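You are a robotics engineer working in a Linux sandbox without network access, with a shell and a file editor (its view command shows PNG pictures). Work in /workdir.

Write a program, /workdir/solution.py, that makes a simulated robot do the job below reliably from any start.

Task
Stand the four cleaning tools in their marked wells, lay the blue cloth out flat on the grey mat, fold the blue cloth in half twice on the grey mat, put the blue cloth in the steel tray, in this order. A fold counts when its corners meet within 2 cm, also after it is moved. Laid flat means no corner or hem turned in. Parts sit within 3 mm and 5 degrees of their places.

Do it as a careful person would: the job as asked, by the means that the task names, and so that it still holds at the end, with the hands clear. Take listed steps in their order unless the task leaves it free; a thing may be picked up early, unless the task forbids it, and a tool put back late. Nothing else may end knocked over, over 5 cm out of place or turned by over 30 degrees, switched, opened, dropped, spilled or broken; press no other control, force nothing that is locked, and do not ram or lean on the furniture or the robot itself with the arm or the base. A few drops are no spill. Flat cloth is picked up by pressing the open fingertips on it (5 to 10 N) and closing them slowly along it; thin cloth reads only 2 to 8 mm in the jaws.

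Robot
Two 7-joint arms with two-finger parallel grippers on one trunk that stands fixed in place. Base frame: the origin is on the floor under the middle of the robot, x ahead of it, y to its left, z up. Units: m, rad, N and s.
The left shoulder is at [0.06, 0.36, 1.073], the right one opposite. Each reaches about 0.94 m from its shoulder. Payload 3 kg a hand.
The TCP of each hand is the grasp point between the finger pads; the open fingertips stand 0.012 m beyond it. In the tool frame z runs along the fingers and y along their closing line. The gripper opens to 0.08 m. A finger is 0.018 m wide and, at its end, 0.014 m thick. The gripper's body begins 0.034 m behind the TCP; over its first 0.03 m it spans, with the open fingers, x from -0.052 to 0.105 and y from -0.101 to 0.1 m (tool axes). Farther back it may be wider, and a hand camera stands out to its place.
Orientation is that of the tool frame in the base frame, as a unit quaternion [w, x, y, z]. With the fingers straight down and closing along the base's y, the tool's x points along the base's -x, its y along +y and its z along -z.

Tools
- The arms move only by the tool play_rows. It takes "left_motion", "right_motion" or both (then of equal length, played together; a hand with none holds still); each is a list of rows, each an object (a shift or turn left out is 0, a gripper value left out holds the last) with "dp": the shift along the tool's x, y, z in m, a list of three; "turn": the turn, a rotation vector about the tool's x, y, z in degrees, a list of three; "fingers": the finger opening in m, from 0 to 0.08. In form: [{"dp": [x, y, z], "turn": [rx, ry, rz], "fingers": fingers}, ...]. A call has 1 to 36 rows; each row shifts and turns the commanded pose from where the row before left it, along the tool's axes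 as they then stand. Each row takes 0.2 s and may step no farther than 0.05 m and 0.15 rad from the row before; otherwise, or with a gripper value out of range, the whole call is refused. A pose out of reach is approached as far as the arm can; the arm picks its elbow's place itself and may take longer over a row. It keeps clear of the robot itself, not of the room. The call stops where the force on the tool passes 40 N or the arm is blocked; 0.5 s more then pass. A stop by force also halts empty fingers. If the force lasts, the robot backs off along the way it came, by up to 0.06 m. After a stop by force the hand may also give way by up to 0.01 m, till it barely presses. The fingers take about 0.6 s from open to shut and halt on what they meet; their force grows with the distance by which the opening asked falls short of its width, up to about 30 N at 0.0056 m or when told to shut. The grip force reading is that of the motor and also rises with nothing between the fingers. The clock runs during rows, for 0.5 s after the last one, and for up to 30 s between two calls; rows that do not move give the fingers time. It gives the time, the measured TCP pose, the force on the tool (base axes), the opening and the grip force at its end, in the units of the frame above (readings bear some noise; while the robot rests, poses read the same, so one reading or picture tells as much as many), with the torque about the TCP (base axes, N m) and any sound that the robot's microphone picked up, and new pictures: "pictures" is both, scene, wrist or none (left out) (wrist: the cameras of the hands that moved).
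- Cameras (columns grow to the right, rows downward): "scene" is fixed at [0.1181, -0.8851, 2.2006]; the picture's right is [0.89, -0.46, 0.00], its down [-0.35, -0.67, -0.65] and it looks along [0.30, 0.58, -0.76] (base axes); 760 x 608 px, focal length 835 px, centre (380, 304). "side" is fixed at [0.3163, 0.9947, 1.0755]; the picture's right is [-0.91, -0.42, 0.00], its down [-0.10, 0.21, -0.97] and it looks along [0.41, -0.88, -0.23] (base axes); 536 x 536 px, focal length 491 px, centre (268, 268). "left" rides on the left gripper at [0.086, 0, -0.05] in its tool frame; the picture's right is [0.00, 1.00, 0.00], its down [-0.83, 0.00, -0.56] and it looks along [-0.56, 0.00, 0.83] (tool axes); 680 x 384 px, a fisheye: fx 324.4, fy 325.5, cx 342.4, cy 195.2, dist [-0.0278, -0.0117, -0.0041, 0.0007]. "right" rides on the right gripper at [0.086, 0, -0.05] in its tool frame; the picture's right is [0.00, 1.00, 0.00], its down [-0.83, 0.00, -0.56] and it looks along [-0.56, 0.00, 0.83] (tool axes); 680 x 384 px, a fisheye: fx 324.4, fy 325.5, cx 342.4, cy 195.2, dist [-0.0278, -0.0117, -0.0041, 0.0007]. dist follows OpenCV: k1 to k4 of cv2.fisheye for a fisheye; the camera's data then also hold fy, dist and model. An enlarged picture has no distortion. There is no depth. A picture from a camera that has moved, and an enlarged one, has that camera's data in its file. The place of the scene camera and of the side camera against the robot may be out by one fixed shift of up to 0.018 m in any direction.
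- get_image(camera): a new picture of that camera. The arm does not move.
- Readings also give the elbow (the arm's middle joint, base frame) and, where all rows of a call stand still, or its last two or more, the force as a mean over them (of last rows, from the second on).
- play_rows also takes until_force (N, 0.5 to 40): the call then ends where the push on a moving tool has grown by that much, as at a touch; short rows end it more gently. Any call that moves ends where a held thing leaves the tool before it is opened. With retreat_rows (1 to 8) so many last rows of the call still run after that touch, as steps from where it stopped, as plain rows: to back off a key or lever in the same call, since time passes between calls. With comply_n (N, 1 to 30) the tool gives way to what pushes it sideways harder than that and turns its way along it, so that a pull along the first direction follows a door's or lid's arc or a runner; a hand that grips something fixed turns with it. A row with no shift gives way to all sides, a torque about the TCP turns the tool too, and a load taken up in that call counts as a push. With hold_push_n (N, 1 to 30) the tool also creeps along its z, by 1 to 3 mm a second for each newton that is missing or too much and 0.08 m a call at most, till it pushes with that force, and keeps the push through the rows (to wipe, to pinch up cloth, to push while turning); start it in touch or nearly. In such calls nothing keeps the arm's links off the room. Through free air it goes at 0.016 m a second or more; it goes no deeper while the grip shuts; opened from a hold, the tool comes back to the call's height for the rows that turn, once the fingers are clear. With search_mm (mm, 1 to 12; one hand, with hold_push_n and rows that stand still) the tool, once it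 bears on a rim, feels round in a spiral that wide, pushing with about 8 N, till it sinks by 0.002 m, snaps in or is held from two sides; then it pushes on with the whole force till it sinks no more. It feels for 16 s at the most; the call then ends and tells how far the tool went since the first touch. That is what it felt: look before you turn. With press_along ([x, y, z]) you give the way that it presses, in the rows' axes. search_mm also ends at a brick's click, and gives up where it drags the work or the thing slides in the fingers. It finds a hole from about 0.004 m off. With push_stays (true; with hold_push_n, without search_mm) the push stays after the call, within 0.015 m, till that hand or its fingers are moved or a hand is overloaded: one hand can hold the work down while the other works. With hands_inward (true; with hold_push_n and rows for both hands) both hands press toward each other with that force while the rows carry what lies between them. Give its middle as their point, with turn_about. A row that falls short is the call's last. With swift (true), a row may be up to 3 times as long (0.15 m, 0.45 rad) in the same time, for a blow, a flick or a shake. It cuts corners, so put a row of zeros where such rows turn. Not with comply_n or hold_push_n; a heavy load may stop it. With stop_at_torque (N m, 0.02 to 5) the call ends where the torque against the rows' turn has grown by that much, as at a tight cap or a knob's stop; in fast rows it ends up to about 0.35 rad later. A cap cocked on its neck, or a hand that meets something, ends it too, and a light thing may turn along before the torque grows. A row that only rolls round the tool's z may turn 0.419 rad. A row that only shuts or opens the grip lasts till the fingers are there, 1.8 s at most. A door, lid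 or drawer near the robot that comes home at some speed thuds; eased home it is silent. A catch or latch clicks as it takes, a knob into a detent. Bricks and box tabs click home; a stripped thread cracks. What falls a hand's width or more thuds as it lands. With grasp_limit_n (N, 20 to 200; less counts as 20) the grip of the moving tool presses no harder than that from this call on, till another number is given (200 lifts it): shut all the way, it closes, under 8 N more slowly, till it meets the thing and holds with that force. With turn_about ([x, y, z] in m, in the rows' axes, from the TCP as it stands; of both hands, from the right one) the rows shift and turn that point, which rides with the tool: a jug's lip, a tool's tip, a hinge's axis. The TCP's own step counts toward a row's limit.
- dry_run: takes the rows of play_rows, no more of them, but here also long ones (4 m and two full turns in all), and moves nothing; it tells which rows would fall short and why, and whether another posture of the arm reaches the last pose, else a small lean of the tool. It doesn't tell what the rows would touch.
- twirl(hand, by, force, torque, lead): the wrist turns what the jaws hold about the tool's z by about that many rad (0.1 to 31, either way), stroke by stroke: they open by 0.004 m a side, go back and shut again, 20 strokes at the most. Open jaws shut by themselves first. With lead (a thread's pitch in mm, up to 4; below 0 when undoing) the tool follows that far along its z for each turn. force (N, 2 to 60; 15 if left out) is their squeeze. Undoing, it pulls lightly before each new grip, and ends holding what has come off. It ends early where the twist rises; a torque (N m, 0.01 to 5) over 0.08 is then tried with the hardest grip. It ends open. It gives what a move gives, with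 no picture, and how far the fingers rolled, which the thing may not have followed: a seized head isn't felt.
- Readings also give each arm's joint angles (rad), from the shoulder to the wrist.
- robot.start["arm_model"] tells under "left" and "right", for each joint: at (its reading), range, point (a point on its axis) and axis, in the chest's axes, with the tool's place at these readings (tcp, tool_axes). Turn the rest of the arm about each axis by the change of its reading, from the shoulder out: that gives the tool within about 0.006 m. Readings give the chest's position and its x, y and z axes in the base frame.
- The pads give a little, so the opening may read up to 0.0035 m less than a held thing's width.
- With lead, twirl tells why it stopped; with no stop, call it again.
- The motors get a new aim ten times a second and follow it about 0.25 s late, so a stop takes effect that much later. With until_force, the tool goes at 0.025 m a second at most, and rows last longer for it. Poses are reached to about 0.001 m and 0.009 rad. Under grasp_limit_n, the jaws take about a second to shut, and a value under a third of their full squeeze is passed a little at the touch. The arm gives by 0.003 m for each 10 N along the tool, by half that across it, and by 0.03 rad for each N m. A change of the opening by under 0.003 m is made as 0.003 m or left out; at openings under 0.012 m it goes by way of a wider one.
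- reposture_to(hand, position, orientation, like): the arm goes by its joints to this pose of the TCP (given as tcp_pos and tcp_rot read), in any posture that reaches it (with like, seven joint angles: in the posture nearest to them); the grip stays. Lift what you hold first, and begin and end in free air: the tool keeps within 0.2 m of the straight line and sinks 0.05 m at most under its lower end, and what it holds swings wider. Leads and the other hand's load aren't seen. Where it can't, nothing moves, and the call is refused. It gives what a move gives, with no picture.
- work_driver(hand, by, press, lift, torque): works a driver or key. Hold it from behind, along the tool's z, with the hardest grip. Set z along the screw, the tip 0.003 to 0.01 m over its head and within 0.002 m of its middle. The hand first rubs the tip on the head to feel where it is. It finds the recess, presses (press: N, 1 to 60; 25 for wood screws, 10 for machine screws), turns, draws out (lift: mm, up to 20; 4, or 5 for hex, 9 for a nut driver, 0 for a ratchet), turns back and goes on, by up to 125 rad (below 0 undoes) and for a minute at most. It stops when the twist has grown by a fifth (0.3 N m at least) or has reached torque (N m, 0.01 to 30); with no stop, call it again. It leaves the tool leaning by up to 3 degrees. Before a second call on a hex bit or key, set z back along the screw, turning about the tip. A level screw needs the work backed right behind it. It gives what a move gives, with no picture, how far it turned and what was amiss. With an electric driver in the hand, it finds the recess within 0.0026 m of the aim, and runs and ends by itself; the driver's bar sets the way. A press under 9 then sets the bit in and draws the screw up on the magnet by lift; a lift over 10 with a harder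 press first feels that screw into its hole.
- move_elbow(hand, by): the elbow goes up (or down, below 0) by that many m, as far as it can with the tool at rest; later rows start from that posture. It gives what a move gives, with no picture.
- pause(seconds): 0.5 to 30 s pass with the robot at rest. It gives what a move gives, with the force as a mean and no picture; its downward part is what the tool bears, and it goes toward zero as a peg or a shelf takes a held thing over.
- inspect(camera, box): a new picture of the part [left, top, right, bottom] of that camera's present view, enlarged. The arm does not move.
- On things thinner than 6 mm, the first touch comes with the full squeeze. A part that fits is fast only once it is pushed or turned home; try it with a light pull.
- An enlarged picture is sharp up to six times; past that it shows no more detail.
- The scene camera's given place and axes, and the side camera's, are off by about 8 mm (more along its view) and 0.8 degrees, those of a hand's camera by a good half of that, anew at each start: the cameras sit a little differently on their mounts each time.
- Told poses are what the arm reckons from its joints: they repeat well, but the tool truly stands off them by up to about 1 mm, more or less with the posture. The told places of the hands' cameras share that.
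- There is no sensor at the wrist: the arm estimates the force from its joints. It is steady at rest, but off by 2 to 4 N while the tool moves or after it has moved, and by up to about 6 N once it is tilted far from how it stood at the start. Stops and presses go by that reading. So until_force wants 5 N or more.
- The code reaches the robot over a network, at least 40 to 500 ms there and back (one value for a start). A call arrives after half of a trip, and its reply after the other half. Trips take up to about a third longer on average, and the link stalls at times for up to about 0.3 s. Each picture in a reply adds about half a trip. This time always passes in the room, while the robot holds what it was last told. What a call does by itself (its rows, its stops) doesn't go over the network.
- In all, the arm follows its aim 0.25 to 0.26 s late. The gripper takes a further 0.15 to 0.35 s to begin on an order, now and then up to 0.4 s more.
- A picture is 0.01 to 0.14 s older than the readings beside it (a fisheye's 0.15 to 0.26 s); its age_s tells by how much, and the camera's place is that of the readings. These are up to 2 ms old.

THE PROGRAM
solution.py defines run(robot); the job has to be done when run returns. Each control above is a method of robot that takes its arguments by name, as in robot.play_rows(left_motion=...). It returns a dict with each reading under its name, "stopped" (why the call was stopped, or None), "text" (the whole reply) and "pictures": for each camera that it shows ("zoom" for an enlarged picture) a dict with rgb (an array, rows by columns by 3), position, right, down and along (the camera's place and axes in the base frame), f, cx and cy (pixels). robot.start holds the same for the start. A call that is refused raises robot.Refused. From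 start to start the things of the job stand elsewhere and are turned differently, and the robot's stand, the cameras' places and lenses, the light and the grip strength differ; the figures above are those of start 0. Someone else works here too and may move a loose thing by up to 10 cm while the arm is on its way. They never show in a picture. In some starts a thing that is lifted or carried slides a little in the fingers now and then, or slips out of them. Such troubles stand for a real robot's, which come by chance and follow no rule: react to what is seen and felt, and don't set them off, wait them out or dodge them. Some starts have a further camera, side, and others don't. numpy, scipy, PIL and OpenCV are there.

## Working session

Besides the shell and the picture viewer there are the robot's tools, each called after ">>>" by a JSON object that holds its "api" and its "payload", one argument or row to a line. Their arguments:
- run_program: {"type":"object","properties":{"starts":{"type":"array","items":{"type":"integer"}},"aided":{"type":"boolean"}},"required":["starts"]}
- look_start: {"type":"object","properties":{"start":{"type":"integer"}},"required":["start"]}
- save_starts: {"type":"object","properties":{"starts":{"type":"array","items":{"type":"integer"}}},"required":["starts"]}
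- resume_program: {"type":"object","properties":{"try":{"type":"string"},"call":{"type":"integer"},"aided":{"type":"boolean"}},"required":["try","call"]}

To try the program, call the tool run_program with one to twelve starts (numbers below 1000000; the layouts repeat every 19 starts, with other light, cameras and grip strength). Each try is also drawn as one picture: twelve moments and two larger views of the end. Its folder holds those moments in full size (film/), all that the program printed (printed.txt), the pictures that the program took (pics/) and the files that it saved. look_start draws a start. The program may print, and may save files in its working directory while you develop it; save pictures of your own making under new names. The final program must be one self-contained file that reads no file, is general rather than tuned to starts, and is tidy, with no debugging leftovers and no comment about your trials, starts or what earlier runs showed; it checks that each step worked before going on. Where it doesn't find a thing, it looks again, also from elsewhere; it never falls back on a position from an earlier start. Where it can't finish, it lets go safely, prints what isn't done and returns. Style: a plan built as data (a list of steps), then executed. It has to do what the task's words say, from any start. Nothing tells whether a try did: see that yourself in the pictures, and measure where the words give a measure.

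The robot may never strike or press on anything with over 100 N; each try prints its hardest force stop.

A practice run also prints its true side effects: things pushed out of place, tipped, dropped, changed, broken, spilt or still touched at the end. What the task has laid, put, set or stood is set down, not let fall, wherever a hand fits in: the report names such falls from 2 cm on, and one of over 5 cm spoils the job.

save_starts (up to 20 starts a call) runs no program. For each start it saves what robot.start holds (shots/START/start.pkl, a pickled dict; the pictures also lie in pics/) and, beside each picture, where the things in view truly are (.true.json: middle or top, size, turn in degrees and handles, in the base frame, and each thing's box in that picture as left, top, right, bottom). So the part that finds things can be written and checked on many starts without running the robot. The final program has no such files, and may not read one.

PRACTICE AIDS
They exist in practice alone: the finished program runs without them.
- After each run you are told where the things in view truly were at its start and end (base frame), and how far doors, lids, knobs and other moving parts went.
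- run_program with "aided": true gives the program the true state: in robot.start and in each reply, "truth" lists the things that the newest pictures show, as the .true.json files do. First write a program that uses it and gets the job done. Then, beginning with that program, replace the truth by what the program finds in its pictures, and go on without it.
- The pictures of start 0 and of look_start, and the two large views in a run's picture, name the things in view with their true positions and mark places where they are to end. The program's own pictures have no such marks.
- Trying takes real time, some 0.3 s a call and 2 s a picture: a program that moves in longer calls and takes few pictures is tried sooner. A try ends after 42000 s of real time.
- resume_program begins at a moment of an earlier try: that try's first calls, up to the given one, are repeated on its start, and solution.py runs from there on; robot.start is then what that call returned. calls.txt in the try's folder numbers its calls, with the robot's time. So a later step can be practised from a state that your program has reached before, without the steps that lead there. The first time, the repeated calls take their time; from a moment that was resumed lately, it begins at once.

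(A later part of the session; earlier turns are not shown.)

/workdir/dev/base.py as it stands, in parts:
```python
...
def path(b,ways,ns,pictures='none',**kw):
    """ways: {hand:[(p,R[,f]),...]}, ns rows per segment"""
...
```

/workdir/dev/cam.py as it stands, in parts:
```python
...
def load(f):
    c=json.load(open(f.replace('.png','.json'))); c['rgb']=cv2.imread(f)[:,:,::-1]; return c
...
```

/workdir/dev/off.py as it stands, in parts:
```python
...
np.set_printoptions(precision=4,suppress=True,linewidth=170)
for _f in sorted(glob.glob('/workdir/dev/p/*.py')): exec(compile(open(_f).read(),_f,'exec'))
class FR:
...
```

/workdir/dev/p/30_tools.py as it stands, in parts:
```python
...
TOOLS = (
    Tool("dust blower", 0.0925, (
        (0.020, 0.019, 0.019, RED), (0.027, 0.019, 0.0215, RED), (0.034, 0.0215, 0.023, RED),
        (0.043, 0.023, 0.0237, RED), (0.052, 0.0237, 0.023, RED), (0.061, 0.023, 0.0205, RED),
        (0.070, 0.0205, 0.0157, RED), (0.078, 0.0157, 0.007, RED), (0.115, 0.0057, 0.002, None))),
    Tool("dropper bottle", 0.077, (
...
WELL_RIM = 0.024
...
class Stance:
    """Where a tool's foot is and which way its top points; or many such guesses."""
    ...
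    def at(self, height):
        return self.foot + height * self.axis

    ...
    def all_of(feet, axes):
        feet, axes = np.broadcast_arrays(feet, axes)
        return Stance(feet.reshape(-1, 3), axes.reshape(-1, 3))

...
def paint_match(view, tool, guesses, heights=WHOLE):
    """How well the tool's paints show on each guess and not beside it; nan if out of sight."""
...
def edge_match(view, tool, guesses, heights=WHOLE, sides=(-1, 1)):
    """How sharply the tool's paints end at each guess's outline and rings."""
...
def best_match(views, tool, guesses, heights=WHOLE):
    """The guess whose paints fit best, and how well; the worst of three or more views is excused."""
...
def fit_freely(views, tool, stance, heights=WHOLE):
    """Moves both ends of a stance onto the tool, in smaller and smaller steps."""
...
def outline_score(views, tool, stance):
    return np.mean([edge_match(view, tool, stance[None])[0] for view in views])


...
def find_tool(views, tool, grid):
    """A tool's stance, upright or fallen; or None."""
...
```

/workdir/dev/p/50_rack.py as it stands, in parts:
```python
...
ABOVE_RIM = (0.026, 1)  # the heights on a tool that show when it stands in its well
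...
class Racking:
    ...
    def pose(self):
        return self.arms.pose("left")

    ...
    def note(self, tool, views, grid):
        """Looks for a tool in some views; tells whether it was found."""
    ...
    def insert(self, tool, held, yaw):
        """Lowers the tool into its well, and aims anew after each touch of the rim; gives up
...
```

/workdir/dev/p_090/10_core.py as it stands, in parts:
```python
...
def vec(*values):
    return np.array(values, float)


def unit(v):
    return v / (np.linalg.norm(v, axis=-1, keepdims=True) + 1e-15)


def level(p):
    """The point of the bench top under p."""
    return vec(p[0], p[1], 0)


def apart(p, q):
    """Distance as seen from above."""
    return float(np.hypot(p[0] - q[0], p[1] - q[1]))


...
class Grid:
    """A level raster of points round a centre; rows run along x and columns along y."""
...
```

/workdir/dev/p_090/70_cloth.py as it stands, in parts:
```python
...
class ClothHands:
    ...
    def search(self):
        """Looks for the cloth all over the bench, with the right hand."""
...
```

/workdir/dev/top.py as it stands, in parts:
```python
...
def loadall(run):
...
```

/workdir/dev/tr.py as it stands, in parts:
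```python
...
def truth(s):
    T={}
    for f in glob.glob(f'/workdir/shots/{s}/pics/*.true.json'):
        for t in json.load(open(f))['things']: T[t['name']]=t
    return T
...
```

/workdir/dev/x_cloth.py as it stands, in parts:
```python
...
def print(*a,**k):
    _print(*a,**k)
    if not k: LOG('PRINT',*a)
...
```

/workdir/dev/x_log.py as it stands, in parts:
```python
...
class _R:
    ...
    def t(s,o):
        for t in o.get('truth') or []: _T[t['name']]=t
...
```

>>> {"api": "run_program", "payload": {
  "starts": [2001,1,2,3,5,7,8,9,10,11],
  "aided": true
}}

```text
start 2001: the program ran to its end; ended at 674 s after 329 calls; force stops 0; side effects: none; picture: runs/091_start2001/film.png
truly, at the start (base frame, m): dust blower middle [0.578, 0.46, 0.797], turned 70.0 degrees; dropper bottle middle [0.649, 0.495, 0.785], turned -121.0 degrees; swab tube middle [0.854, 0.47, 0.789], turned -86.0 degrees; lens brush middle [0.752, 0.453, 0.791], turned -117.0 degrees; blue cloth middle [0.628, -0.226, 0.746], its own corners [[0.56, -0.337, 0.741], [0.715, -0.374, 0.741], [0.619, -0.145, 0.749], [0.555, -0.073, 0.741]], 52% lying open; grey mat top [0.768, 0.115, 0.742], turned -90.0 degrees; steel tray top [0.913, -0.21, 0.744], turned -90.0 degrees; steel tray middle [0.913, -0.21, 0.752], turned -90.0 degrees
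truly, at the end (base frame, m): dust blower middle [0.887, 0.349, 0.809], turned 66.0 degrees; dropper bottle middle [0.802, 0.345, 0.791], turned 91.0 degrees; swab tube middle [0.734, 0.345, 0.795], turned 103.0 degrees; lens brush middle [0.672, 0.345, 0.798], turned -80.0 degrees; blue cloth middle [0.628, -0.226, 0.746], its own corners [[0.56, -0.337, 0.741], [0.715, -0.374, 0.741], [0.619, -0.145, 0.749], [0.555, -0.073, 0.741]], 52% lying open; grey mat top [0.768, 0.115, 0.742], turned -90.0 degrees; steel tray top [0.913, -0.21, 0.744], turned -90.0 degrees; leaflet middle [1.075, 0.167, 0.873], turned -90.0 degrees; thumb nut middle [0.838, 0.648, 0.746], turned 90.0 degrees; thumb nut middle [0.908, 0.648, 0.746], turned 90.0 degrees; glass trap chamber middle [0.983, 0.648, 0.775], turned -90.0 degrees; thumb nut middle [0.768, 0.648, 0.746], turned 90.0 degrees
Trouble: stopped in row 12 (left hand): the held thing left the tool; the commanded pose is now the measured one
Trouble: stopped in row 3 (left hand): the held thing left the tool; the commanded pose is now the measured one
Trouble: dropped swab tube
Trouble: the hand met something on its way down to the swab tube
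Trouble: dropped dust blower
Trouble: there is no room to take the dust blower
Trouble: there is no room to take the dust blower
Trouble: there is no room to take the dust blower
Trouble: there is no room to take the dust blower
Trouble: there is no room to take the dust blower
Not done: stand the four tools in their wells

start 1: the program ran to its end; ended at 819 s after 314 calls; force stops 0; side effects: ck brush on the floor; picture: runs/091_start1/film.png
truly, at the start (base frame, m): dust blower middle [0.792, 0.562, 0.797], turned 124.0 degrees; dropper bottle middle [0.695, 0.59, 0.785], turned -121.0 degrees; swab tube middle [0.73, 0.542, 0.789], turned -91.0 degrees; lens brush middle [0.694, 0.522, 0.791], turned -84.0 degrees; blue cloth middle [0.565, -0.153, 0.746], its own corners [[0.492, -0.26, 0.741], [0.644, -0.306, 0.741], [0.561, -0.072, 0.749], [0.501, 0.004, 0.741]], 51% lying open; grey mat top [0.668, 0.215, 0.742], turned -90.0 degrees; steel tray top [0.813, -0.11, 0.744], turned -90.0 degrees; steel tray middle [0.813, -0.11, 0.752], turned -90.0 degrees
truly, at the end (base frame, m): dust blower middle [0.775, 0.445, 0.803], turned 123.0 degrees; dropper bottle middle [0.702, 0.444, 0.791], turned -121.0 degrees; swab tube middle [0.634, 0.445, 0.795], turned -77.0 degrees; lens brush middle [0.381, 0.154, 0.008], turned -144.0 degrees; blue cloth middle [0.565, -0.153, 0.746], its own corners [[0.492, -0.26, 0.741], [0.644, -0.306, 0.741], [0.561, -0.072, 0.749], [0.501, 0.004, 0.741]], 51% lying open; grey mat top [0.668, 0.215, 0.742], turned -90.0 degrees; steel tray top [0.813, -0.11, 0.744], turned -90.0 degrees; thumb nut middle [0.668, 0.748, 0.746], turned 90.0 degrees; thumb nut middle [0.738, 0.748, 0.746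], turned 90.0 degrees; cooling plate middle [0.693, 0.847, 0.745], turned -90.0 degrees
Trouble: dropped swab tube
Trouble: dropped lens brush
Trouble: the lens brush is not in its well
Trouble: the lens brush is not in its well
Trouble: the lens brush is not in its well
Trouble: the lens brush is not in its well
Trouble: the lens brush is not where it was
Trouble: the lens brush is not in its well
Trouble: the lens brush is not in its well
Trouble: the lens brush is not in its well
Not done: stand the four tools in their wells

start 2: the program ran to its end; ended at 964 s after 323 calls; force stops 0; side effects: none; picture: runs/091_start2/film.png
truly, at the start (base frame, m): dust blower middle [0.591, 0.404, 0.797], turned 59.0 degrees; dropper bottle middle [0.826, 0.402, 0.785], turned -64.0 degrees; swab tube middle [0.75, 0.365, 0.789], turned -91.0 degrees; lens brush middle [0.688, 0.413, 0.791], turned -91.0 degrees; blue cloth middle [0.591, -0.299, 0.746], its own corners [[0.503, -0.394, 0.741], [0.647, -0.462, 0.741], [0.598, -0.218, 0.75], [0.55, -0.134, 0.741]], 50% lying open; grey mat top [0.718, 0.065, 0.742], turned -90.0 degrees; steel tray top [0.863, -0.26, 0.744], turned -90.0 degrees
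truly, at the end (base frame, m): dust blower middle [0.591, 0.404, 0.797], turned 59.0 degrees; dropper bottle middle [0.68, 0.066, 0.757], turned -26.0 degrees; swab tube middle [0.599, 0.124, 0.753], turned -22.0 degrees; lens brush middle [0.616, 0.287, 0.816], turned 104.0 degrees; blue cloth middle [0.591, -0.299, 0.746], its own corners [[0.503, -0.394, 0.741], [0.647, -0.462, 0.741], [0.598, -0.218, 0.75], [0.55, -0.134, 0.741]], 50% lying open; grey mat top [0.718, 0.065, 0.742], turned -90.0 degrees; steel tray top [0.863, -0.26, 0.744], turned -90.0 degrees; leaflet middle [1.011, 0.232, 0.873], turned -88.0 degrees; steel tray middle [0.863, -0.26, 0.752], turned -90.0 degrees
Trouble: dropped dropper bottle
Trouble: dropped lens brush
Trouble: a pose is out of reach
Trouble: a pose is out of reach
Trouble: a pose is out of reach
Trouble: a pose is out of reach
Trouble: a pose is out of reach
Trouble: a pose is out of reach
Trouble: a pose is out of reach
Trouble: a pose is out of reach
Not done: stand the four tools in their wells

start 3: the program ran to its end; ended at 532 s after 286 calls; force stops 0; side effects: none; picture: runs/091_start3/film.png
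truly, at the start (base frame, m): dust blower middle [0.575, 0.518, 0.797], turned 129.0 degrees; dropper bottle middle [0.842, 0.517, 0.785], turned 152.0 degrees; swab tube middle [0.763, 0.512, 0.789], turned -84.0 degrees; lens brush middle [0.635, 0.493, 0.791], turned -96.0 degrees; blue cloth middle [0.601, -0.191, 0.746], its own corners [[0.514, -0.286, 0.741], [0.659, -0.353, 0.741], [0.609, -0.109, 0.749], [0.559, -0.026, 0.741]], 51% lying open; grey mat top [0.718, 0.165, 0.742], turned -90.0 degrees; steel tray top [0.863, -0.16, 0.744], turned -90.0 degrees; steel tray middle [0.863, -0.16, 0.752], turned -90.0 degrees
truly, at the end (base frame, m): dust blower middle [0.825, 0.396, 0.803], turned 128.0 degrees; dropper bottle middle [0.753, 0.395, 0.791], turned -175.0 degrees; swab tube middle [0.684, 0.395, 0.795], turned -83.0 degrees; lens brush middle [0.582, 0.351, 0.76], turned -29.0 degrees; blue cloth middle [0.601, -0.191, 0.746], its own corners [[0.514, -0.286, 0.741], [0.659, -0.353, 0.741], [0.609, -0.109, 0.749], [0.559, -0.026, 0.741]], 51% lying open; grey mat top [0.718, 0.165, 0.742], turned -90.0 degrees; steel tray top [0.863, -0.16, 0.744], turned -90.0 degrees; thumb nut middle [0.718, 0.698, 0.746], turned 90.0 degrees; thumb nut middle [0.788, 0.698, 0.746], turned 90.0 degrees; thumb nut middle [0.858, 0.698, 0.746], turned 90.0 degrees
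Trouble: dropped dropper bottle
Trouble: dropped lens brush
Trouble: the fingers missed the lens brush
Trouble: the fingers missed the lens brush
Trouble: the fingers missed the lens brush
Trouble: the fingers missed the lens brush
Trouble: the fingers missed the lens brush
Trouble: the fingers missed the lens brush
Trouble: the fingers missed the lens brush
Trouble: the fingers missed the lens brush
Not done: stand the four tools in their wells

start 5: the program ran to its end; ended at 449 s after 215 calls; force stops 0; side effects: none; picture: runs/091_start5/film.png
truly, at the start (base frame, m): dust blower middle [0.397, 0.436, 0.797], turned -87.0 degrees; dropper bottle middle [0.774, 0.473, 0.785], turned 68.0 degrees; swab tube middle [0.562, 0.49, 0.789], turned -58.0 degrees; lens brush middle [0.464, 0.42, 0.791], turned -97.0 degrees; blue cloth middle [0.434, -0.216, 0.746], its own corners [[0.363, -0.328, 0.741], [0.521, -0.365, 0.741], [0.426, -0.135, 0.749], [0.362, -0.062, 0.741]], 51% lying open; grey mat top [0.568, 0.115, 0.742], turned -90.0 degrees; steel tray top [0.713, -0.21, 0.744], turned -90.0 degrees; steel tray middle [0.713, -0.21, 0.752], turned -90.0 degrees
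truly, at the end (base frame, m): dust blower middle [0.675, 0.345, 0.803], turned -87.0 degrees; dropper bottle middle [0.602, 0.345, 0.791], turned 142.0 degrees; swab tube middle [0.534, 0.345, 0.795], turned -142.0 degrees; lens brush middle [0.472, 0.345, 0.798], turned -81.0 degrees; blue cloth middle [0.434, -0.216, 0.746], its own corners [[0.363, -0.328, 0.741], [0.521, -0.365, 0.741], [0.426, -0.135, 0.749], [0.362, -0.062, 0.741]], 51% lying open; grey mat top [0.568, 0.115, 0.742], turned -90.0 degrees; steel tray top [0.713, -0.21, 0.744], turned -90.0 degrees; thumb nut middle [0.568, 0.648, 0.746], turned 90.0 degrees; thumb nut middle [0.638, 0.648, 0.746], turned 90.0 degrees; thumb nut middle [0.708, 0.648, 0.746], turned 90.0 degrees; cooling plate middle [0.593, 0.747, 0.745], turned -90.0 degrees; glass trap chamber middle [0.783, 0.648, 0.775], turned -90.0 degrees
Trouble: dropped dropper bottle
Trouble: dropped lens brush
Trouble: the lens brush is not where it was
The job is done.

start 7: the program ran to its end; ended at 564 s after 257 calls; force stops 0; side effects: none; picture: runs/091_start7/film.png
truly, at the start (base frame, m): dust blower middle [0.524, 0.376, 0.797], turned -86.0 degrees; dropper bottle middle [0.614, 0.437, 0.785], turned 36.0 degrees; swab tube middle [0.744, 0.397, 0.789], turned -72.0 degrees; lens brush middle [0.681, 0.405, 0.791], turned -58.0 degrees; blue cloth middle [0.537, -0.288, 0.746], its own corners [[0.483, -0.405, 0.741], [0.641, -0.425, 0.741], [0.52, -0.208, 0.749], [0.447, -0.144, 0.741]], 51% lying open; grey mat top [0.618, 0.065, 0.742], turned -90.0 degrees; steel tray top [0.763, -0.26, 0.744], turned -90.0 degrees; steel tray middle [0.763, -0.26, 0.752], turned -90.0 degrees
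truly, at the end (base frame, m): dust blower middle [0.524, 0.376, 0.797], turned -86.0 degrees; dropper bottle middle [0.605, 0.261, 0.764], turned 130.0 degrees; swab tube middle [0.744, 0.397, 0.789], turned -72.0 degrees; lens brush middle [0.681, 0.405, 0.791], turned -58.0 degrees; blue cloth middle [0.537, -0.288, 0.746], its own corners [[0.483, -0.405, 0.741], [0.641, -0.425, 0.741], [0.52, -0.208, 0.749], [0.447, -0.144, 0.741]], 51% lying open; grey mat top [0.618, 0.065, 0.742], turned -90.0 degrees; steel tray top [0.763, -0.26, 0.744], turned -90.0 degrees; leaflet middle [0.941, 0.214, 0.873], turned -82.0 degrees; thumb nut middle [0.618, 0.598, 0.746], turned 90.0 degrees; thumb nut middle [0.688, 0.598, 0.746], turned 90.0 degrees; thumb nut middle [0.758, 0.598, 0.746], turned 90.0 degrees; glass trap chamber middle [0.833, 0.598, 0.775], turned -90.0 degrees
Trouble: dropped dropper bottle
Trouble: the fingers missed the dropper bottle
Trouble: the fingers missed the dropper bottle
Trouble: the fingers missed the dropper bottle
Trouble: the fingers missed the dropper bottle
Trouble: a pose is out of reach
Trouble: the fingers missed the dropper bottle
Trouble: the fingers missed the dropper bottle
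Trouble: a pose is out of reach
Trouble: the dropper bottle is not where it was
Not done: stand the four tools in their wells

start 8: the program ran to its end; ended at 203 s after 107 calls; force stops 0; side effects: none; picture: runs/091_start8/film.png
truly, at the start (base frame, m): dust blower middle [0.487, 0.431, 0.797], turned 128.0 degrees; dropper bottle middle [0.734, 0.407, 0.785], turned 43.0 degrees; swab tube middle [0.601, 0.435, 0.789], turned -103.0 degrees; lens brush middle [0.631, 0.381, 0.791], turned -92.0 degrees; blue cloth middle [0.497, -0.282, 0.746], its own corners [[0.449, -0.404, 0.741], [0.609, -0.413, 0.741], [0.475, -0.204, 0.749], [0.398, -0.144, 0.741]], 51% lying open; grey mat top [0.618, 0.065, 0.742], turned -90.0 degrees; steel tray top [0.763, -0.26, 0.744], turned -90.0 degrees; thumb nut middle [0.618, 0.598, 0.746], turned 90.0 degrees; steel tray middle [0.763, -0.26, 0.752], turned -90.0 degrees; thumb nut middle [0.688, 0.598, 0.746], turned 90.0 degrees; thumb nut middle [0.758, 0.598, 0.746], turned 90.0 degrees
truly, at the end (base frame, m): dust blower middle [0.725, 0.296, 0.803], turned 129.0 degrees; dropper bottle middle [0.652, 0.295, 0.791], turned 23.0 degrees; swab tube middle [0.584, 0.295, 0.795], turned -113.0 degrees; lens brush middle [0.521, 0.295, 0.798], turned -2.0 degrees; blue cloth middle [0.497, -0.282, 0.746], its own corners [[0.449, -0.404, 0.741], [0.609, -0.413, 0.741], [0.475, -0.204, 0.749], [0.398, -0.144, 0.741]], 51% lying open; grey mat top [0.618, 0.065, 0.742], turned -90.0 degrees; steel tray top [0.763, -0.26, 0.744], turned -90.0 degrees; leaflet middle [0.959, 0.195, 0.873], turned -91.0 degrees; thumb nut middle [0.758, 0.598, 0.746], turned 90.0 degrees; thumb nut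 middle [0.688, 0.598, 0.746], turned 90.0 degrees; glass trap chamber middle [0.833, 0.598, 0.775], turned -90.0 degrees; thumb nut middle [0.618, 0.598, 0.746], turned 90.0 degrees; magnet coil middle [0.792, 0.698, 0.749], turned -90.0 degrees; cooling plate middle [0.643, 0.698, 0.745], turned -90.0 degrees
Trouble: dropped dropper bottle
Trouble: dropped swab tube
The job is done.

start 9: the program ran to its end; ended at 705 s after 337 calls; force stops 0; side effects: none; picture: runs/091_start9/film.png
truly, at the start (base frame, m): dust blower middle [0.561, 0.563, 0.797], turned -99.0 degrees; dropper bottle middle [0.784, 0.497, 0.785], turned -113.0 degrees; swab tube middle [0.84, 0.432, 0.789], turned -56.0 degrees; lens brush middle [0.601, 0.491, 0.791], turned -64.0 degrees; blue cloth middle [0.548, -0.184, 0.746], its own corners [[0.459, -0.277, 0.741], [0.601, -0.348, 0.741], [0.558, -0.103, 0.749], [0.511, -0.019, 0.741]], 51% lying open; grey mat top [0.668, 0.165, 0.742], turned -90.0 degrees; steel tray top [0.813, -0.16, 0.744], turned -90.0 degrees; steel tray middle [0.813, -0.16, 0.752], turned -90.0 degrees; thumb nut middle [0.668, 0.698, 0.746], turned 90.0 degrees
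truly, at the end (base frame, m): dust blower middle [0.776, 0.395, 0.803], turned -97.0 degrees; dropper bottle middle [0.702, 0.394, 0.791], turned -118.0 degrees; swab tube middle [0.634, 0.395, 0.795], turned -57.0 degrees; lens brush middle [0.566, 0.345, 0.761], turned -4.0 degrees; blue cloth middle [0.548, -0.184, 0.746], its own corners [[0.459, -0.277, 0.741], [0.601, -0.348, 0.741], [0.558, -0.103, 0.749], [0.511, -0.019, 0.741]], 51% lying open; grey mat top [0.668, 0.165, 0.742], turned -90.0 degrees; steel tray top [0.813, -0.16, 0.744], turned -90.0 degrees; thumb nut middle [0.668, 0.698, 0.746], turned 90.0 degrees; thumb nut middle [0.738, 0.698, 0.746], turned 90.0 degrees; thumb nut middle [0.808, 0.698, 0.746], turned 90.0 degrees; leaflet middle [1.007, 0.308, 0.873], turned -94.0 degrees
Trouble: stopped in row 3 (left hand): the held thing left the tool; the commanded pose is now the measured one
Trouble: dropped dropper bottle
Trouble: stopped in row 3 (left hand): the held thing left the tool; the commanded pose is now the measured one
Trouble: stopped in row 1 (left hand): the held thing left the tool; the commanded pose is now the measured one
Trouble: the dust blower did not go into its well
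Trouble: dropped lens brush
Trouble: the fingers missed the lens brush
Trouble: the fingers missed the lens brush
Trouble: the fingers missed the lens brush
Trouble: the fingers missed the lens brush
Not done: stand the four tools in their wells

start 10: the program ran to its end; ended at 419 s after 213 calls; force stops 0; side effects: none; picture: runs/091_start10/film.png
truly, at the start (base frame, m): dust blower middle [0.597, 0.4, 0.797], turned 75.0 degrees; dropper bottle middle [0.857, 0.387, 0.785], turned -101.0 degrees; swab tube middle [0.799, 0.416, 0.789], turned -81.0 degrees; lens brush middle [0.753, 0.367, 0.791], turned -70.0 degrees; blue cloth middle [0.597, -0.276, 0.746], its own corners [[0.547, -0.396, 0.741], [0.706, -0.41, 0.741], [0.577, -0.198, 0.75], [0.503, -0.135, 0.741]], 51% lying open; grey mat top [0.718, 0.065, 0.742], turned -90.0 degrees; steel tray top [0.863, -0.26, 0.744], turned -90.0 degrees; thumb nut middle [0.718, 0.598, 0.746], turned 90.0 degrees
truly, at the end (base frame, m): dust blower middle [0.825, 0.296, 0.803], turned 74.0 degrees; dropper bottle middle [0.751, 0.296, 0.791], turned 19.0 degrees; swab tube middle [0.685, 0.296, 0.795], turned -18.0 degrees; lens brush middle [0.621, 0.296, 0.797], turned 123.0 degrees; blue cloth middle [0.597, -0.276, 0.746], its own corners [[0.547, -0.396, 0.741], [0.706, -0.41, 0.741], [0.577, -0.198, 0.75], [0.503, -0.135, 0.741]], 51% lying open; grey mat top [0.718, 0.065, 0.742], turned -90.0 degrees; steel tray top [0.863, -0.26, 0.744], turned -90.0 degrees; thumb nut middle [0.718, 0.598, 0.746], turned 90.0 degrees; thumb nut middle [0.788, 0.598, 0.746], turned 90.0 degrees; thumb nut middle [0.858, 0.598, 0.746], turned 90.0 degrees; leaflet middle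 [1.042, 0.178, 0.873], turned -85.0 degrees; cooling plate middle [0.743, 0.698, 0.745], turned -90.0 degrees; glass trap chamber middle [0.933, 0.598, 0.775], turned -90.0 degrees
Trouble: dropped swab tube
Trouble: dropped lens brush
Trouble: the fingers missed the lens brush
The job is done.

start 11: the program ran to its end; ended at 396 s after 191 calls; force stops 0; side effects: none; picture: runs/091_start11/film.png
truly, at the start (base frame, m): dust blower middle [0.499, 0.408, 0.797], turned 115.0 degrees; dropper bottle middle [0.567, 0.418, 0.785], turned 75.0 degrees; swab tube middle [0.844, 0.401, 0.789], turned -60.0 degrees; lens brush middle [0.719, 0.486, 0.791], turned -106.0 degrees; blue cloth middle [0.551, -0.213, 0.746], its own corners [[0.476, -0.318, 0.741], [0.627, -0.367, 0.741], [0.552, -0.127, 0.746], [0.489, -0.054, 0.743]], 51% lying open; grey mat top [0.668, 0.115, 0.742], turned -90.0 degrees; steel tray top [0.813, -0.21, 0.744], turned -90.0 degrees; steel tray middle [0.813, -0.21, 0.752], turned -90.0 degrees; thumb nut middle [0.668, 0.648, 0.746], turned 90.0 degrees; thumb nut middle [0.738, 0.648, 0.746], turned 90.0 degrees
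truly, at the end (base frame, m): dust blower middle [0.775, 0.345, 0.803], turned 115.0 degrees; dropper bottle middle [0.702, 0.346, 0.791], turned -120.0 degrees; swab tube middle [0.633, 0.345, 0.795], turned -67.0 degrees; lens brush middle [0.571, 0.346, 0.798], turned 154.0 degrees; blue cloth middle [0.551, -0.213, 0.746], its own corners [[0.476, -0.318, 0.741], [0.627, -0.367, 0.741], [0.552, -0.127, 0.746], [0.489, -0.054, 0.743]], 51% lying open; grey mat top [0.668, 0.115, 0.742], turned -90.0 degrees; steel tray top [0.813, -0.21, 0.744], turned -90.0 degrees; thumb nut middle [0.668, 0.648, 0.746], turned 90.0 degrees; thumb nut middle [0.738, 0.648, 0.746], turned 90.0 degrees; thumb nut middle [0.808, 0.648, 0.746], turned 90.0 degrees; leaflet middle [0.985, 0.222, 0.873], turned -93.0 degrees; cooling plate middle [0.693, 0.748, 0.745], turned -90.0 degrees; glass trap chamber middle [0.883, 0.648, 0.775], turned -90.0 degrees
Trouble: dropped swab tube
Trouble: dropped lens brush
The job is done.
```

```bash
cd /workdir; for s in 2001 2 3 7 9; do echo "--- $s"; awk '/DROPPED/{f=1} f' runs/091_start$s/log.txt | grep -v "=====\|HELD\|carried\|PRINT\|let_go" | sed -e 's/ \+/ /g' -e 's/dropper //g;s/lens //g;s/dust //g;s/swab //g' | awk '!(/note/ && /, 0, False\) true .*, 0\)$/)' | cut -c1-170 | tail -n +1 | head -${N:-40} | tail -9; done
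```

```text
--- 2001
[225 497s] rescue (tube) -> None | true [0.727, 0.114, 0.791] tilt 0
[231 510s] take (tube, P([0.7282 0.1153 0.092 ] y0 t[ 0. -0.]), 0.0400, [0. 0. 0.05]) -> S([0. 0. 0.09] [ 0. 0. -1.]) | true [0.727, 0.114, 0.791] tilt 0
[248 536s] take (blower, P([0.5772 0.4607 0.0925] y0 t[ 0. -6.]), 0.0268, [0. 0. 0.05]) -> S([0.0097 0. 0.092 ] [-0.105 0. -0.995]) | true [0.578, 0.46, 0.798] tilt 1
[252 544s] DROPPED blower [-4.3, 2.1, 0.0]
[268 572s] note blower 3 ([886.7, 349.4, 809.5], 13, False) true ([887.0, 349.0, 809.0], 13)
[283 597s] note blower 3 ([886.5, 349.4, 809.5], 14, False) true ([887.0, 349.0, 809.0], 13)
[298 622s] note blower 3 ([886.6, 349.5, 809.8], 13, False) true ([887.0, 349.0, 809.0], 13)
[313 647s] note blower 3 ([886.4, 349.5, 809.8], 13, False) true ([887.0, 349.0, 809.0], 13)
[328 672s] note blower 3 ([886.6, 349.4, 809.6], 13, False) true ([887.0, 349.0, 809.0], 13)
--- 2
[150 408s] note bottle 3 False true ([680.0, 66.0, 757.0], 90)
[150 408s] note tube 3 False true ([599.0, 124.0, 753.0], 89)
[157 431s] note brush 3 ([616.7, 281.0, 802.5], 20, False) true ([616.0, 287.0, 816.0], 1)
[164 445s] note bottle 6 ([681.3, 63.4, 755.7], 86, False) true ([680.0, 66.0, 757.0], 90)
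[164 445s] note tube 6 ([601.3, 120.3, 750.0], 86, False) true ([599.0, 124.0, 753.0], 89)
[170 476s] TEXT left hand out of reach, approached as far as the arm can: row 10 (row 10: joint 1, 7 at its end (1 is at the shoulder); short by 0.003 m and 0.087 rad)
[171 480s] note bottle 3 ([681.6, 66.2, 756.8], 91, False) true ([680.0, 66.0, 757.0], 90)
[172 480s] TEXT left hand out of reach, approached as far as the arm can: row 18 (row 18: joint 1 at its end (1 is at the shoulder); short by 0.002 m and 0.122 rad)
[172 490s] take (., bottle, P([0.6679 0.0373 0.018 ] y-115 t[ 38. -17.9]), 0.0420, [0. 0. 0.11]) TROUBLE a pose is out of reach
--- 3
[196 364s] take (., brush, P([0.5898 0.3741 0.0576] y0 t[ 15.1 -31.1]), 0.0320, [-0.0255 -0.0124 0.0412]) TROUBLE the fingers missed the brush
[212 392s] note brush 3 ([605.0, 384.6, 781.6], 14, False) true ([582.0, 351.0, 760.0], 104)
[218 404s] take (., brush, P([0.6013 0.3885 0.0619] y0 t[-10.9 -10.2]), 0.0320, [-0.0088 0.0094 0.0483]) TROUBLE the fingers missed the brush
[234 434s] note brush 3 ([601.1, 379.9, 780.9], 32, False) true ([582.0, 351.0, 760.0], 104)
[240 446s] take (., brush, P([0.5909 0.3749 0.0586] y0 t[ 14.3 -29.3]), 0.0320, [-0.0242 -0.0118 0.0421]) TROUBLE the fingers missed the brush
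[256 475s] note brush 3 ([600.4, 379.2, 780.5], 34, False) true ([582.0, 351.0, 760.0], 104)
[262 488s] take (., brush, P([0.5899 0.3739 0.0579] y0 t[ 15.3 -30.5]), 0.0320, [-0.0251 -0.0126 0.0414]) TROUBLE the fingers missed the brush
[278 517s] note brush 3 ([601.0, 380.0, 780.4], 33, False) true ([582.0, 351.0, 760.0], 104)
[284 529s] take (., brush, P([0.5906 0.3752 0.058 ] y0 t[ 13.9 -30. ]), 0.0320, [-0.0248 -0.0115 0.0419]) TROUBLE the fingers missed the brush
--- 7
[201 431s] note bottle 3 ([626.2, 282.8, 786.6], 27, False) true ([605.0, 261.0, 764.0], 113)
[207 447s] take (., bottle, P([0.6118 0.2788 0.0749] y30 t[ 7.5 -26.9]), 0.0340, [-0.0226 -0.0063 0.0442]) TROUBLE the fingers missed the bottle
[223 479s] note bottle 3 ([629.4, 282.8, 784.3], 43, False) true ([605.0, 261.0, 764.0], 113)
[237 516s] note bottle 3 ([626.9, 281.7, 784.7], 31, False) true ([605.0, 261.0, 764.0], 113)
[237 516s] rescue (bottle) -> None | true [0.605, 0.261, 0.764] tilt 113
[238 516s] TEXT left hand out of reach, approached as far as the arm can: row 6 (row 6: joint 1, 7 at its end (1 is at the shoulder); short by 0.007 m and 0.07 rad)
[238 523s] take (., bottle, P([0.6104 0.2804 0.0721] y90 t[ 2.4 -31. ]), 0.0340, [-0.0257 -0.002 0.0428]) TROUBLE a pose is out of reach
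[253 551s] note bottle 3 ([622.8, 280.0, 774.0], 36, False) true ([605.0, 261.0, 764.0], 113)
[255 561s] take (., bottle, P([0.6064 0.2707 0.0599] y30 t[ 17.9 -31.3]), 0.0340, [-0.0255 -0.0146 0.0404]) TROUBLE the bottle is not where it was
--- 9
[239 517s] note brush 3 ([571.1, 385.9, 790.4], 12, False) true ([566.0, 345.0, 761.0], 106)
[252 544s] take (blower, P([0.611 0.1661 0.0945] y0 t[ 0. -0.]), 0.0268, [0. 0. 0.05]) -> S([0. 0. 0.0925] [ 0. 0. -1.]) | true [0.611, 0.168, 0.8] tilt 1
[269 573s] take (., brush, P([0.5712 0.3815 0.0709] y14 t[13.6 -5.6]), 0.0320, [ 0.0002 -0.0105 0.0489]) TROUBLE the fingers missed the brush
[285 604s] note brush 3 ([570.9, 387.8, 791.8], 3, False) true ([566.0, 345.0, 761.0], 106)
[291 616s] take (., brush, P([0.5711 0.3866 0.0728] y-0 t[ 3.4 -5.5]), 0.0320, [ 0.0004 -0.003 0.0499]) TROUBLE the fingers missed the brush
[307 647s] note brush 3 ([570.9, 387.4, 792.3], 3, False) true ([566.0, 345.0, 761.0], 106)
[313 660s] take (., brush, P([0.5711 0.3863 0.0733] y-0 t[ 3.1 -5.6]), 0.0320, [ 0.0004 -0.0027 0.0499]) TROUBLE the fingers missed the brush
[329 690s] note brush 3 ([570.9, 385.5, 790.4], 11, False) true ([566.0, 345.0, 761.0], 106)
[335 702s] take (., brush, P([0.571 0.3814 0.0709] y14 t[12.8 -5.7]), 0.0320, [ 0.0001 -0.0098 0.049 ]) TROUBLE the fingers missed the brush
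```

```bash
cd /workdir; cat > dev/nset.py <<'E'
# cases (run, views, tool, truth, mat) for each logged note() of a tool that is not standing on the bench
import sys,re; sys.path.insert(0,'/workdir/dev')
from top import *
import off
def cases(pattern):
    for d in sorted(glob.glob(f'/workdir/runs/{pattern}')):
        run=d.split('/')[-1]; V=loadall(run); ks=sorted(V); seen={}
        mat=level(np.array(V[ks[8]][0].truth['grey mat']['top']))
        for m in re.finditer(r'\[(\d+) \d+s\] note (\w+ \w+) (\d+) ',open(d+'/log.txt').read()):
            n,name=int(m[1]),m[2]; tool=next(t for t in TOOLS if t.name==name)
            vs=[V[k][0] for k in ks if k<=n][-3:]; T=vs[-1].truth[name]
            if (T['tilt']<2 and abs(T['centre'][2]-.74-tool.length/2)<.004) or T['centre'][2]<.5: continue
            close=vs[-1].pose.at[2]<.22; key=(name,tuple(np.round(T['centre'],2)),close)
            if key in seen: continue
            if close and apart(vs[1].pose.at,T['centre'])>.09: continue
            seen[key]=1; yield run,n,vs,tool,T,mat,close
def wells_of(mat): return np.array([mat+vec(x,0.23,0) for x in(0.1075,0.0335,-0.034,-0.0955)])
def err(s,tool,T): return f"{1e3*np.linalg.norm(s.at(tool.length/2)+.74*Z-T['centre']):3.0f}mm {np.degrees(np.arccos(s.axis[2]))-T['tilt']:4.0f}d" if s else '  none     '
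E
cat > /tmp/w4.py <<'E'
import sys; sys.path.insert(0,'/workdir/dev')
from nset import *
from multiprocessing import Pool
C=list(cases('091_start*'))
def f(i):
    run,n,vs,tool,T,mat,close=C[i]
    axes=unit(Grid(Z,.6,.6,.05).points); G=Stance.all_of(wells_of(mat)[:,None,None]+WELL_RIM*Z-.014*axes,axes)
    s,sc=best_match(vs,tool,G,ABOVE_RIM); a=''
    if sc>.4:
        s=fit_freely(vs,tool,s,ABOVE_RIM)
        a=f"W {err(s,tool,T)} {sc:.2f} p{np.round([paint_match(v,tool,s[None],ABOVE_RIM)[0] for v in vs],1)} e{np.mean([edge_match(v,tool,s[None],ABOVE_RIM)[0] for v in vs]):.2f} z{s.foot[2]*1e3:.0f}"
    r=find_tool(vs,tool,Grid(level(np.array(T['centre'])),.09,.09,.003))
    b=f"F {err(r,tool,T)}"+(f" {best_match(vs,tool,r[None])[1]:.2f} e{outline_score(vs,tool,r):.2f}" if r else '')
    return f"{run[9:]:5}{n:4} {tool.name.split()[1]:7}{'C' if close else 'f'} t{T['tilt']:<4}{b:28} {a}"
with Pool(8) as p: print('\n'.join(p.map(f,range(len(C)))))
E
nproc; OMP_NUM_THREADS=1 python3 /tmp/w4.py
```

```text
2
1      64 tube   C t13  F   none                     W   1mm    0d 1.00 p[1. 1. 1.] e0.70 z14
10     40 tube   f t93  F   3mm    1d 1.03 e0.91     
10     83 brush  C t0   F  36mm   71d 0.81 e0.34     W  21mm   24d 1.00 p[0.9 1.  0.7] e0.38 z14
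10     98 brush  f t90  F   5mm   -7d 0.52 e0.37     
10    129 tube   C t93  F   2mm    1d 1.02 e0.95     
10    148 brush  C t90  F   4mm   -4d 1.04 e0.97     
10    167 brush  C t90  F   3mm   -2d 1.04 e1.05     
11     57 tube   f t106 F   3mm    1d 0.89 e0.70     
11     64 tube   C t106 F   2mm    1d 0.87 e0.71     
11     83 tube   C t89  F   2mm    0d 0.85 e0.75     
11    148 brush  f t90  F   3mm   -6d 0.52 e0.34     
11    162 brush  C t90  F   4mm   -3d 0.84 e0.69     
2      40 bottle f t97  F   1mm   -1d 0.95 e0.89     
2      40 tube   f t89  F   2mm   -1d 0.89 e0.76     
2      66 brush  C t1   F  50mm  104d 0.81 e0.38     W  23mm    0d 1.01 p[1. 1. 1.] e0.57 z2
2      73 bottle C t97  F   1mm   -1d 1.03 e0.89     
2      92 tube   C t89  F   2mm    2d 0.96 e0.88     
2     111 bottle C t90  F   1mm   -2d 0.97 e0.96     
2     120 bottle f t90  F   3mm    3d 0.50 e0.27     
2     120 tube   f t89  F   4mm    1d 0.42 e0.25     
2001   38 bottle f t90  F   2mm   -1d 0.99 e0.92     
2001   38 brush  f t90  F   3mm   -5d 1.00 e0.89     
2001   45 bottle C t90  F   2mm   -1d 1.04 e0.93     
2001   64 brush  C t90  F   0mm   -0d 1.02 e0.96     
2001   83 bottle C t90  F   2mm    1d 0.99 e0.98     
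2001  154 tube   f t92  F  15mm   -6d 0.51 e0.39     
2001  185 tube   C t92  F   2mm    0d 1.01 e0.92     
2001  268 blower C t13  F  13mm  -13d 0.79 e0.25     W   1mm    1d 1.05 p[1. 1. 1.] e0.89 z14
3      47 bottle C t21  F   none                     W   1mm    0d 1.00 p[1.  1.  0.8] e0.95 z18
3     124 brush  C t104 F   3mm   -3d 1.04 e1.01     W  40mm  -70d 0.72 p[1.  1.  0.7] e0.61 z-2
5      40 bottle f t90  F   2mm   -2d 0.78 e0.61     
5      40 tube   f t73  F   6mm   13d 0.73 e0.46     
5      47 bottle C t90  F   2mm    1d 0.92 e0.78     
5      66 tube   C t89  F   2mm    2d 0.88 e0.91     
5      85 bottle C t90  F   2mm   -2d 0.98 e0.91     
5     180 brush  C t0   F  32mm   72d 0.81 e0.37     W   2mm    6d 1.02 p[1. 1. 1.] e0.81 z24
7      47 bottle C t113 F   1mm   -3d 0.98 e0.79     W  33mm  -81d 0.65 p[0.9 0.7 0.6] e0.23 z-2
8      47 bottle C t0   F   none                     W   2mm    0d 1.01 p[1. 1. 1.] e0.95 z8
8      73 tube   C t0   F   8mm    0d 0.79 e0.24     W   2mm    0d 1.02 p[1. 1. 1.] e0.64 z7
9      63 bottle C t101 F   1mm   -3d 0.78 e0.90     W  44mm  -87d 0.62 p[0.5 0.7 0.8] e0.18 z-3
9      89 bottle C t90  F   1mm    0d 0.98 e0.96     
9     239 brush  C t106 F   2mm  -14d 1.05 e0.77     W  51mm  -94d 1.05 p[1.  0.7 1. ] e0.57 z0
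```

```bash
cd /workdir; awk 'NR%22==1' runs/091_start2/joints.txt | cut -d']' -f1 | head -12; awk '/DROPPED/{f=1} f' runs/091_start2/log.txt | grep "DROP\|rescue\|take\|STOP" | sed -e 's/ \+/ /g' | cut -c1-190 | head -9; echo; awk '/DROPPED lens/{f=1} f' runs/091_start1/log.txt | grep -v "=====\|PRINT" | sed -e 's/ \+/ /g' | cut -c1-150 | grep brush | uniq -f2 | head -12
```

```text
1 play_rows [-0.86, -0.41, -0.01, 2.42, -0.0, 1.13, -0.86
23 play_rows [-0.07, 0.92, 0.03, 1.14, -0.03, 1.09, -0.04
45 play_rows [0.03, 0.62, -0.11, 1.9, 0.11, 0.63, -2.5
67 play_rows [2.33, -0.99, -2.04, 1.48, -0.9, 1.24, -1.17
89 play_rows [2.09, -1.04, -1.85, 1.7, -1.05, 1.27, 0.5
111 play_rows [2.85, -0.88, -2.14, 1.56, -0.78, 1.14, 2.07
133 play_rows [1.49, -0.98, -1.31, 2.16, -0.94, 1.44, -1.03
155 play_rows [2.05, -0.77, -1.83, 2.07, -0.89, 1.04, 0.68
177 play_rows [1.7, -0.3, -1.57, 2.14, -0.35, 1.03, 1.88
199 play_rows [2.77, -0.94, -2.04, 1.57, -0.88, 1.2, 0.9
221 play_rows [2.06, -1.01, -1.63, 1.54, -1.01, 1.53, -1.14
243 play_rows [1.96, -1.01, -1.69, 2.06, -1.11, 1.22, -0.81
[31 67s] DROPPED dropper bottle [-2.0, -9.4, 0.0]
[46 105s] take (lens brush, P([0.6905 0.413 0.0725] y-135 t[ 0. -0.]), 0.0320, [0. 0. 0.05]) -> S([0. 0. 0.0725] [ 0. 0. -1.]) | true [0.689, 0.413, 0.792] tilt 1
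[50 116s] DROPPED lens brush [-5.2, -4.2, 0.0]
[79 197s] take (dropper bottle, P([0.7833 0.3943 0.018 ] y-127 t[0. 0.]), 0.0420, [0. 0. 0.11]) -> S([-0.0766 -0. -0.0032] [ 0.995 -0. 0.101]) | true [0.764, 0.37, 0.756] tilt 97
[82 206s] STOP stopped in row 12 (left hand): the force on the tool changed by as much as was asked; the commanded pose now l
[85 214s] rescue (dropper bottle) -> None | true [0.68, 0.066, 0.757] tilt 90
[98 251s] take (swab tube, P([0.7349 0.3793 0.018 ] y-55 t[11.5 8. ]), 0.0400, [0. 0. 0.11]) -> S([-0.0132 0. 0.0032] [0.968 0. 0.249]) | true [0.713, 0.413, 0.751] tilt 89
[101 258s] STOP stopped in row 11 (left hand): the force on the tool changed by as much as was asked; the commanded pose now l
[104 265s] rescue (swab tube) -> None | true [0.599, 0.124, 0.753] tilt 89

[108 203s] DROPPED lens brush [-7.4, 0.3, 0.0]
[117 221s] note lens brush 3 False true ([381.0, 154.0, 8.0], 90)
[124 235s] note lens brush 6 False true ([381.0, 154.0, 8.0], 90)
[135 271s] note lens brush 11 False true ([381.0, 154.0, 8.0], 90)
[143 304s] note lens brush 3 False true ([381.0, 154.0, 8.0], 90)
[150 318s] note lens brush 6 False true ([381.0, 154.0, 8.0], 90)
[161 351s] note lens brush 11 False true ([381.0, 154.0, 8.0], 90)
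[169 386s] note lens brush 3 False true ([381.0, 154.0, 8.0], 90)
[176 399s] note lens brush 6 False true ([381.0, 154.0, 8.0], 90)
[187 432s] note lens brush 11 False true ([381.0, 154.0, 8.0], 90)
[195 468s] note lens brush 3 False true ([381.0, 154.0, 8.0], 90)
[202 483s] note lens brush 6 False true ([381.0, 154.0, 8.0], 90)
```

```bash
cd /workdir; python3 - <<'E'
import glob,re,ast,numpy as np
for pat in ('083','084','085','089','090','091'):
    out=[]
    for f in sorted(glob.glob(f'runs/{pat}_start*/joints.txt')):
        J=np.array([ast.literal_eval(re.search(r'\[.*?\]',l)[0]) for l in open(f)])
        out.append(f"{J[:,0].min():.1f}/{J[:,0].max():.1f}")
    print(pat,' '.join(out))
E
f=$(ls -d runs/090_start8)/joints.txt; awk 'NR%12==1' $f | cut -d']' -f1; python3 - <<'E'
import pickle
s=pickle.load(open('/workdir/shots/0/start.pkl','rb')); print([j['range'] for j in s['arm_model']['left']['joints']] if 'joints' in s['arm_model']['left'] else s['arm_model']['left'].keys())
E
```

```text
083 -0.3/-0.3
084 -0.3/-0.3
085 
089 -0.0/0.9 0.1/1.9 -0.9/0.1 0.1/0.6 -0.0/1.0 -0.3/2.6 -0.2/0.9 0.0/1.2 -0.1/2.6 -0.2/1.0 0.1/2.4 -0.0/2.7
090 -1.1/-0.2 -0.9/0.8 -2.8/0.4 -1.0/0.8 0.1/1.1 0.0/0.7 0.1/1.3 0.0/0.7
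091 -2.8/0.4 0.1/2.9 0.0/2.9 -0.9/2.9 -0.9/1.1 -1.0/2.7 0.0/2.9 0.1/2.9 0.0/2.5 -0.2/2.9
1 play_rows [0.02, -0.35, -0.0, 2.36, -0.0, 1.12, 0.02
13 play_rows [0.33, 0.06, -0.09, 2.19, 0.01, 0.89, 1.64
25 play_rows [0.32, 0.75, -0.48, 1.57, 0.36, 1.02, -0.27
37 play_rows [0.52, 0.48, -0.44, 1.96, 0.24, 0.86, -0.31
49 play_rows [0.61, 0.32, -0.47, 2.3, 0.26, 0.58, -0.06
61 play_rows [0.26, 0.46, -0.28, 2.13, 0.23, 0.58, -1.77
73 play_rows [0.52, -0.04, -0.7, 2.61, -0.05, 0.56, -0.13
85 play_rows [0.49, 0.72, -0.44, 1.72, 0.41, 0.79, -0.16
dict_keys(['at', 'range', 'point', 'axis', 'slides', 'tcp', 'tool_axes'])
```

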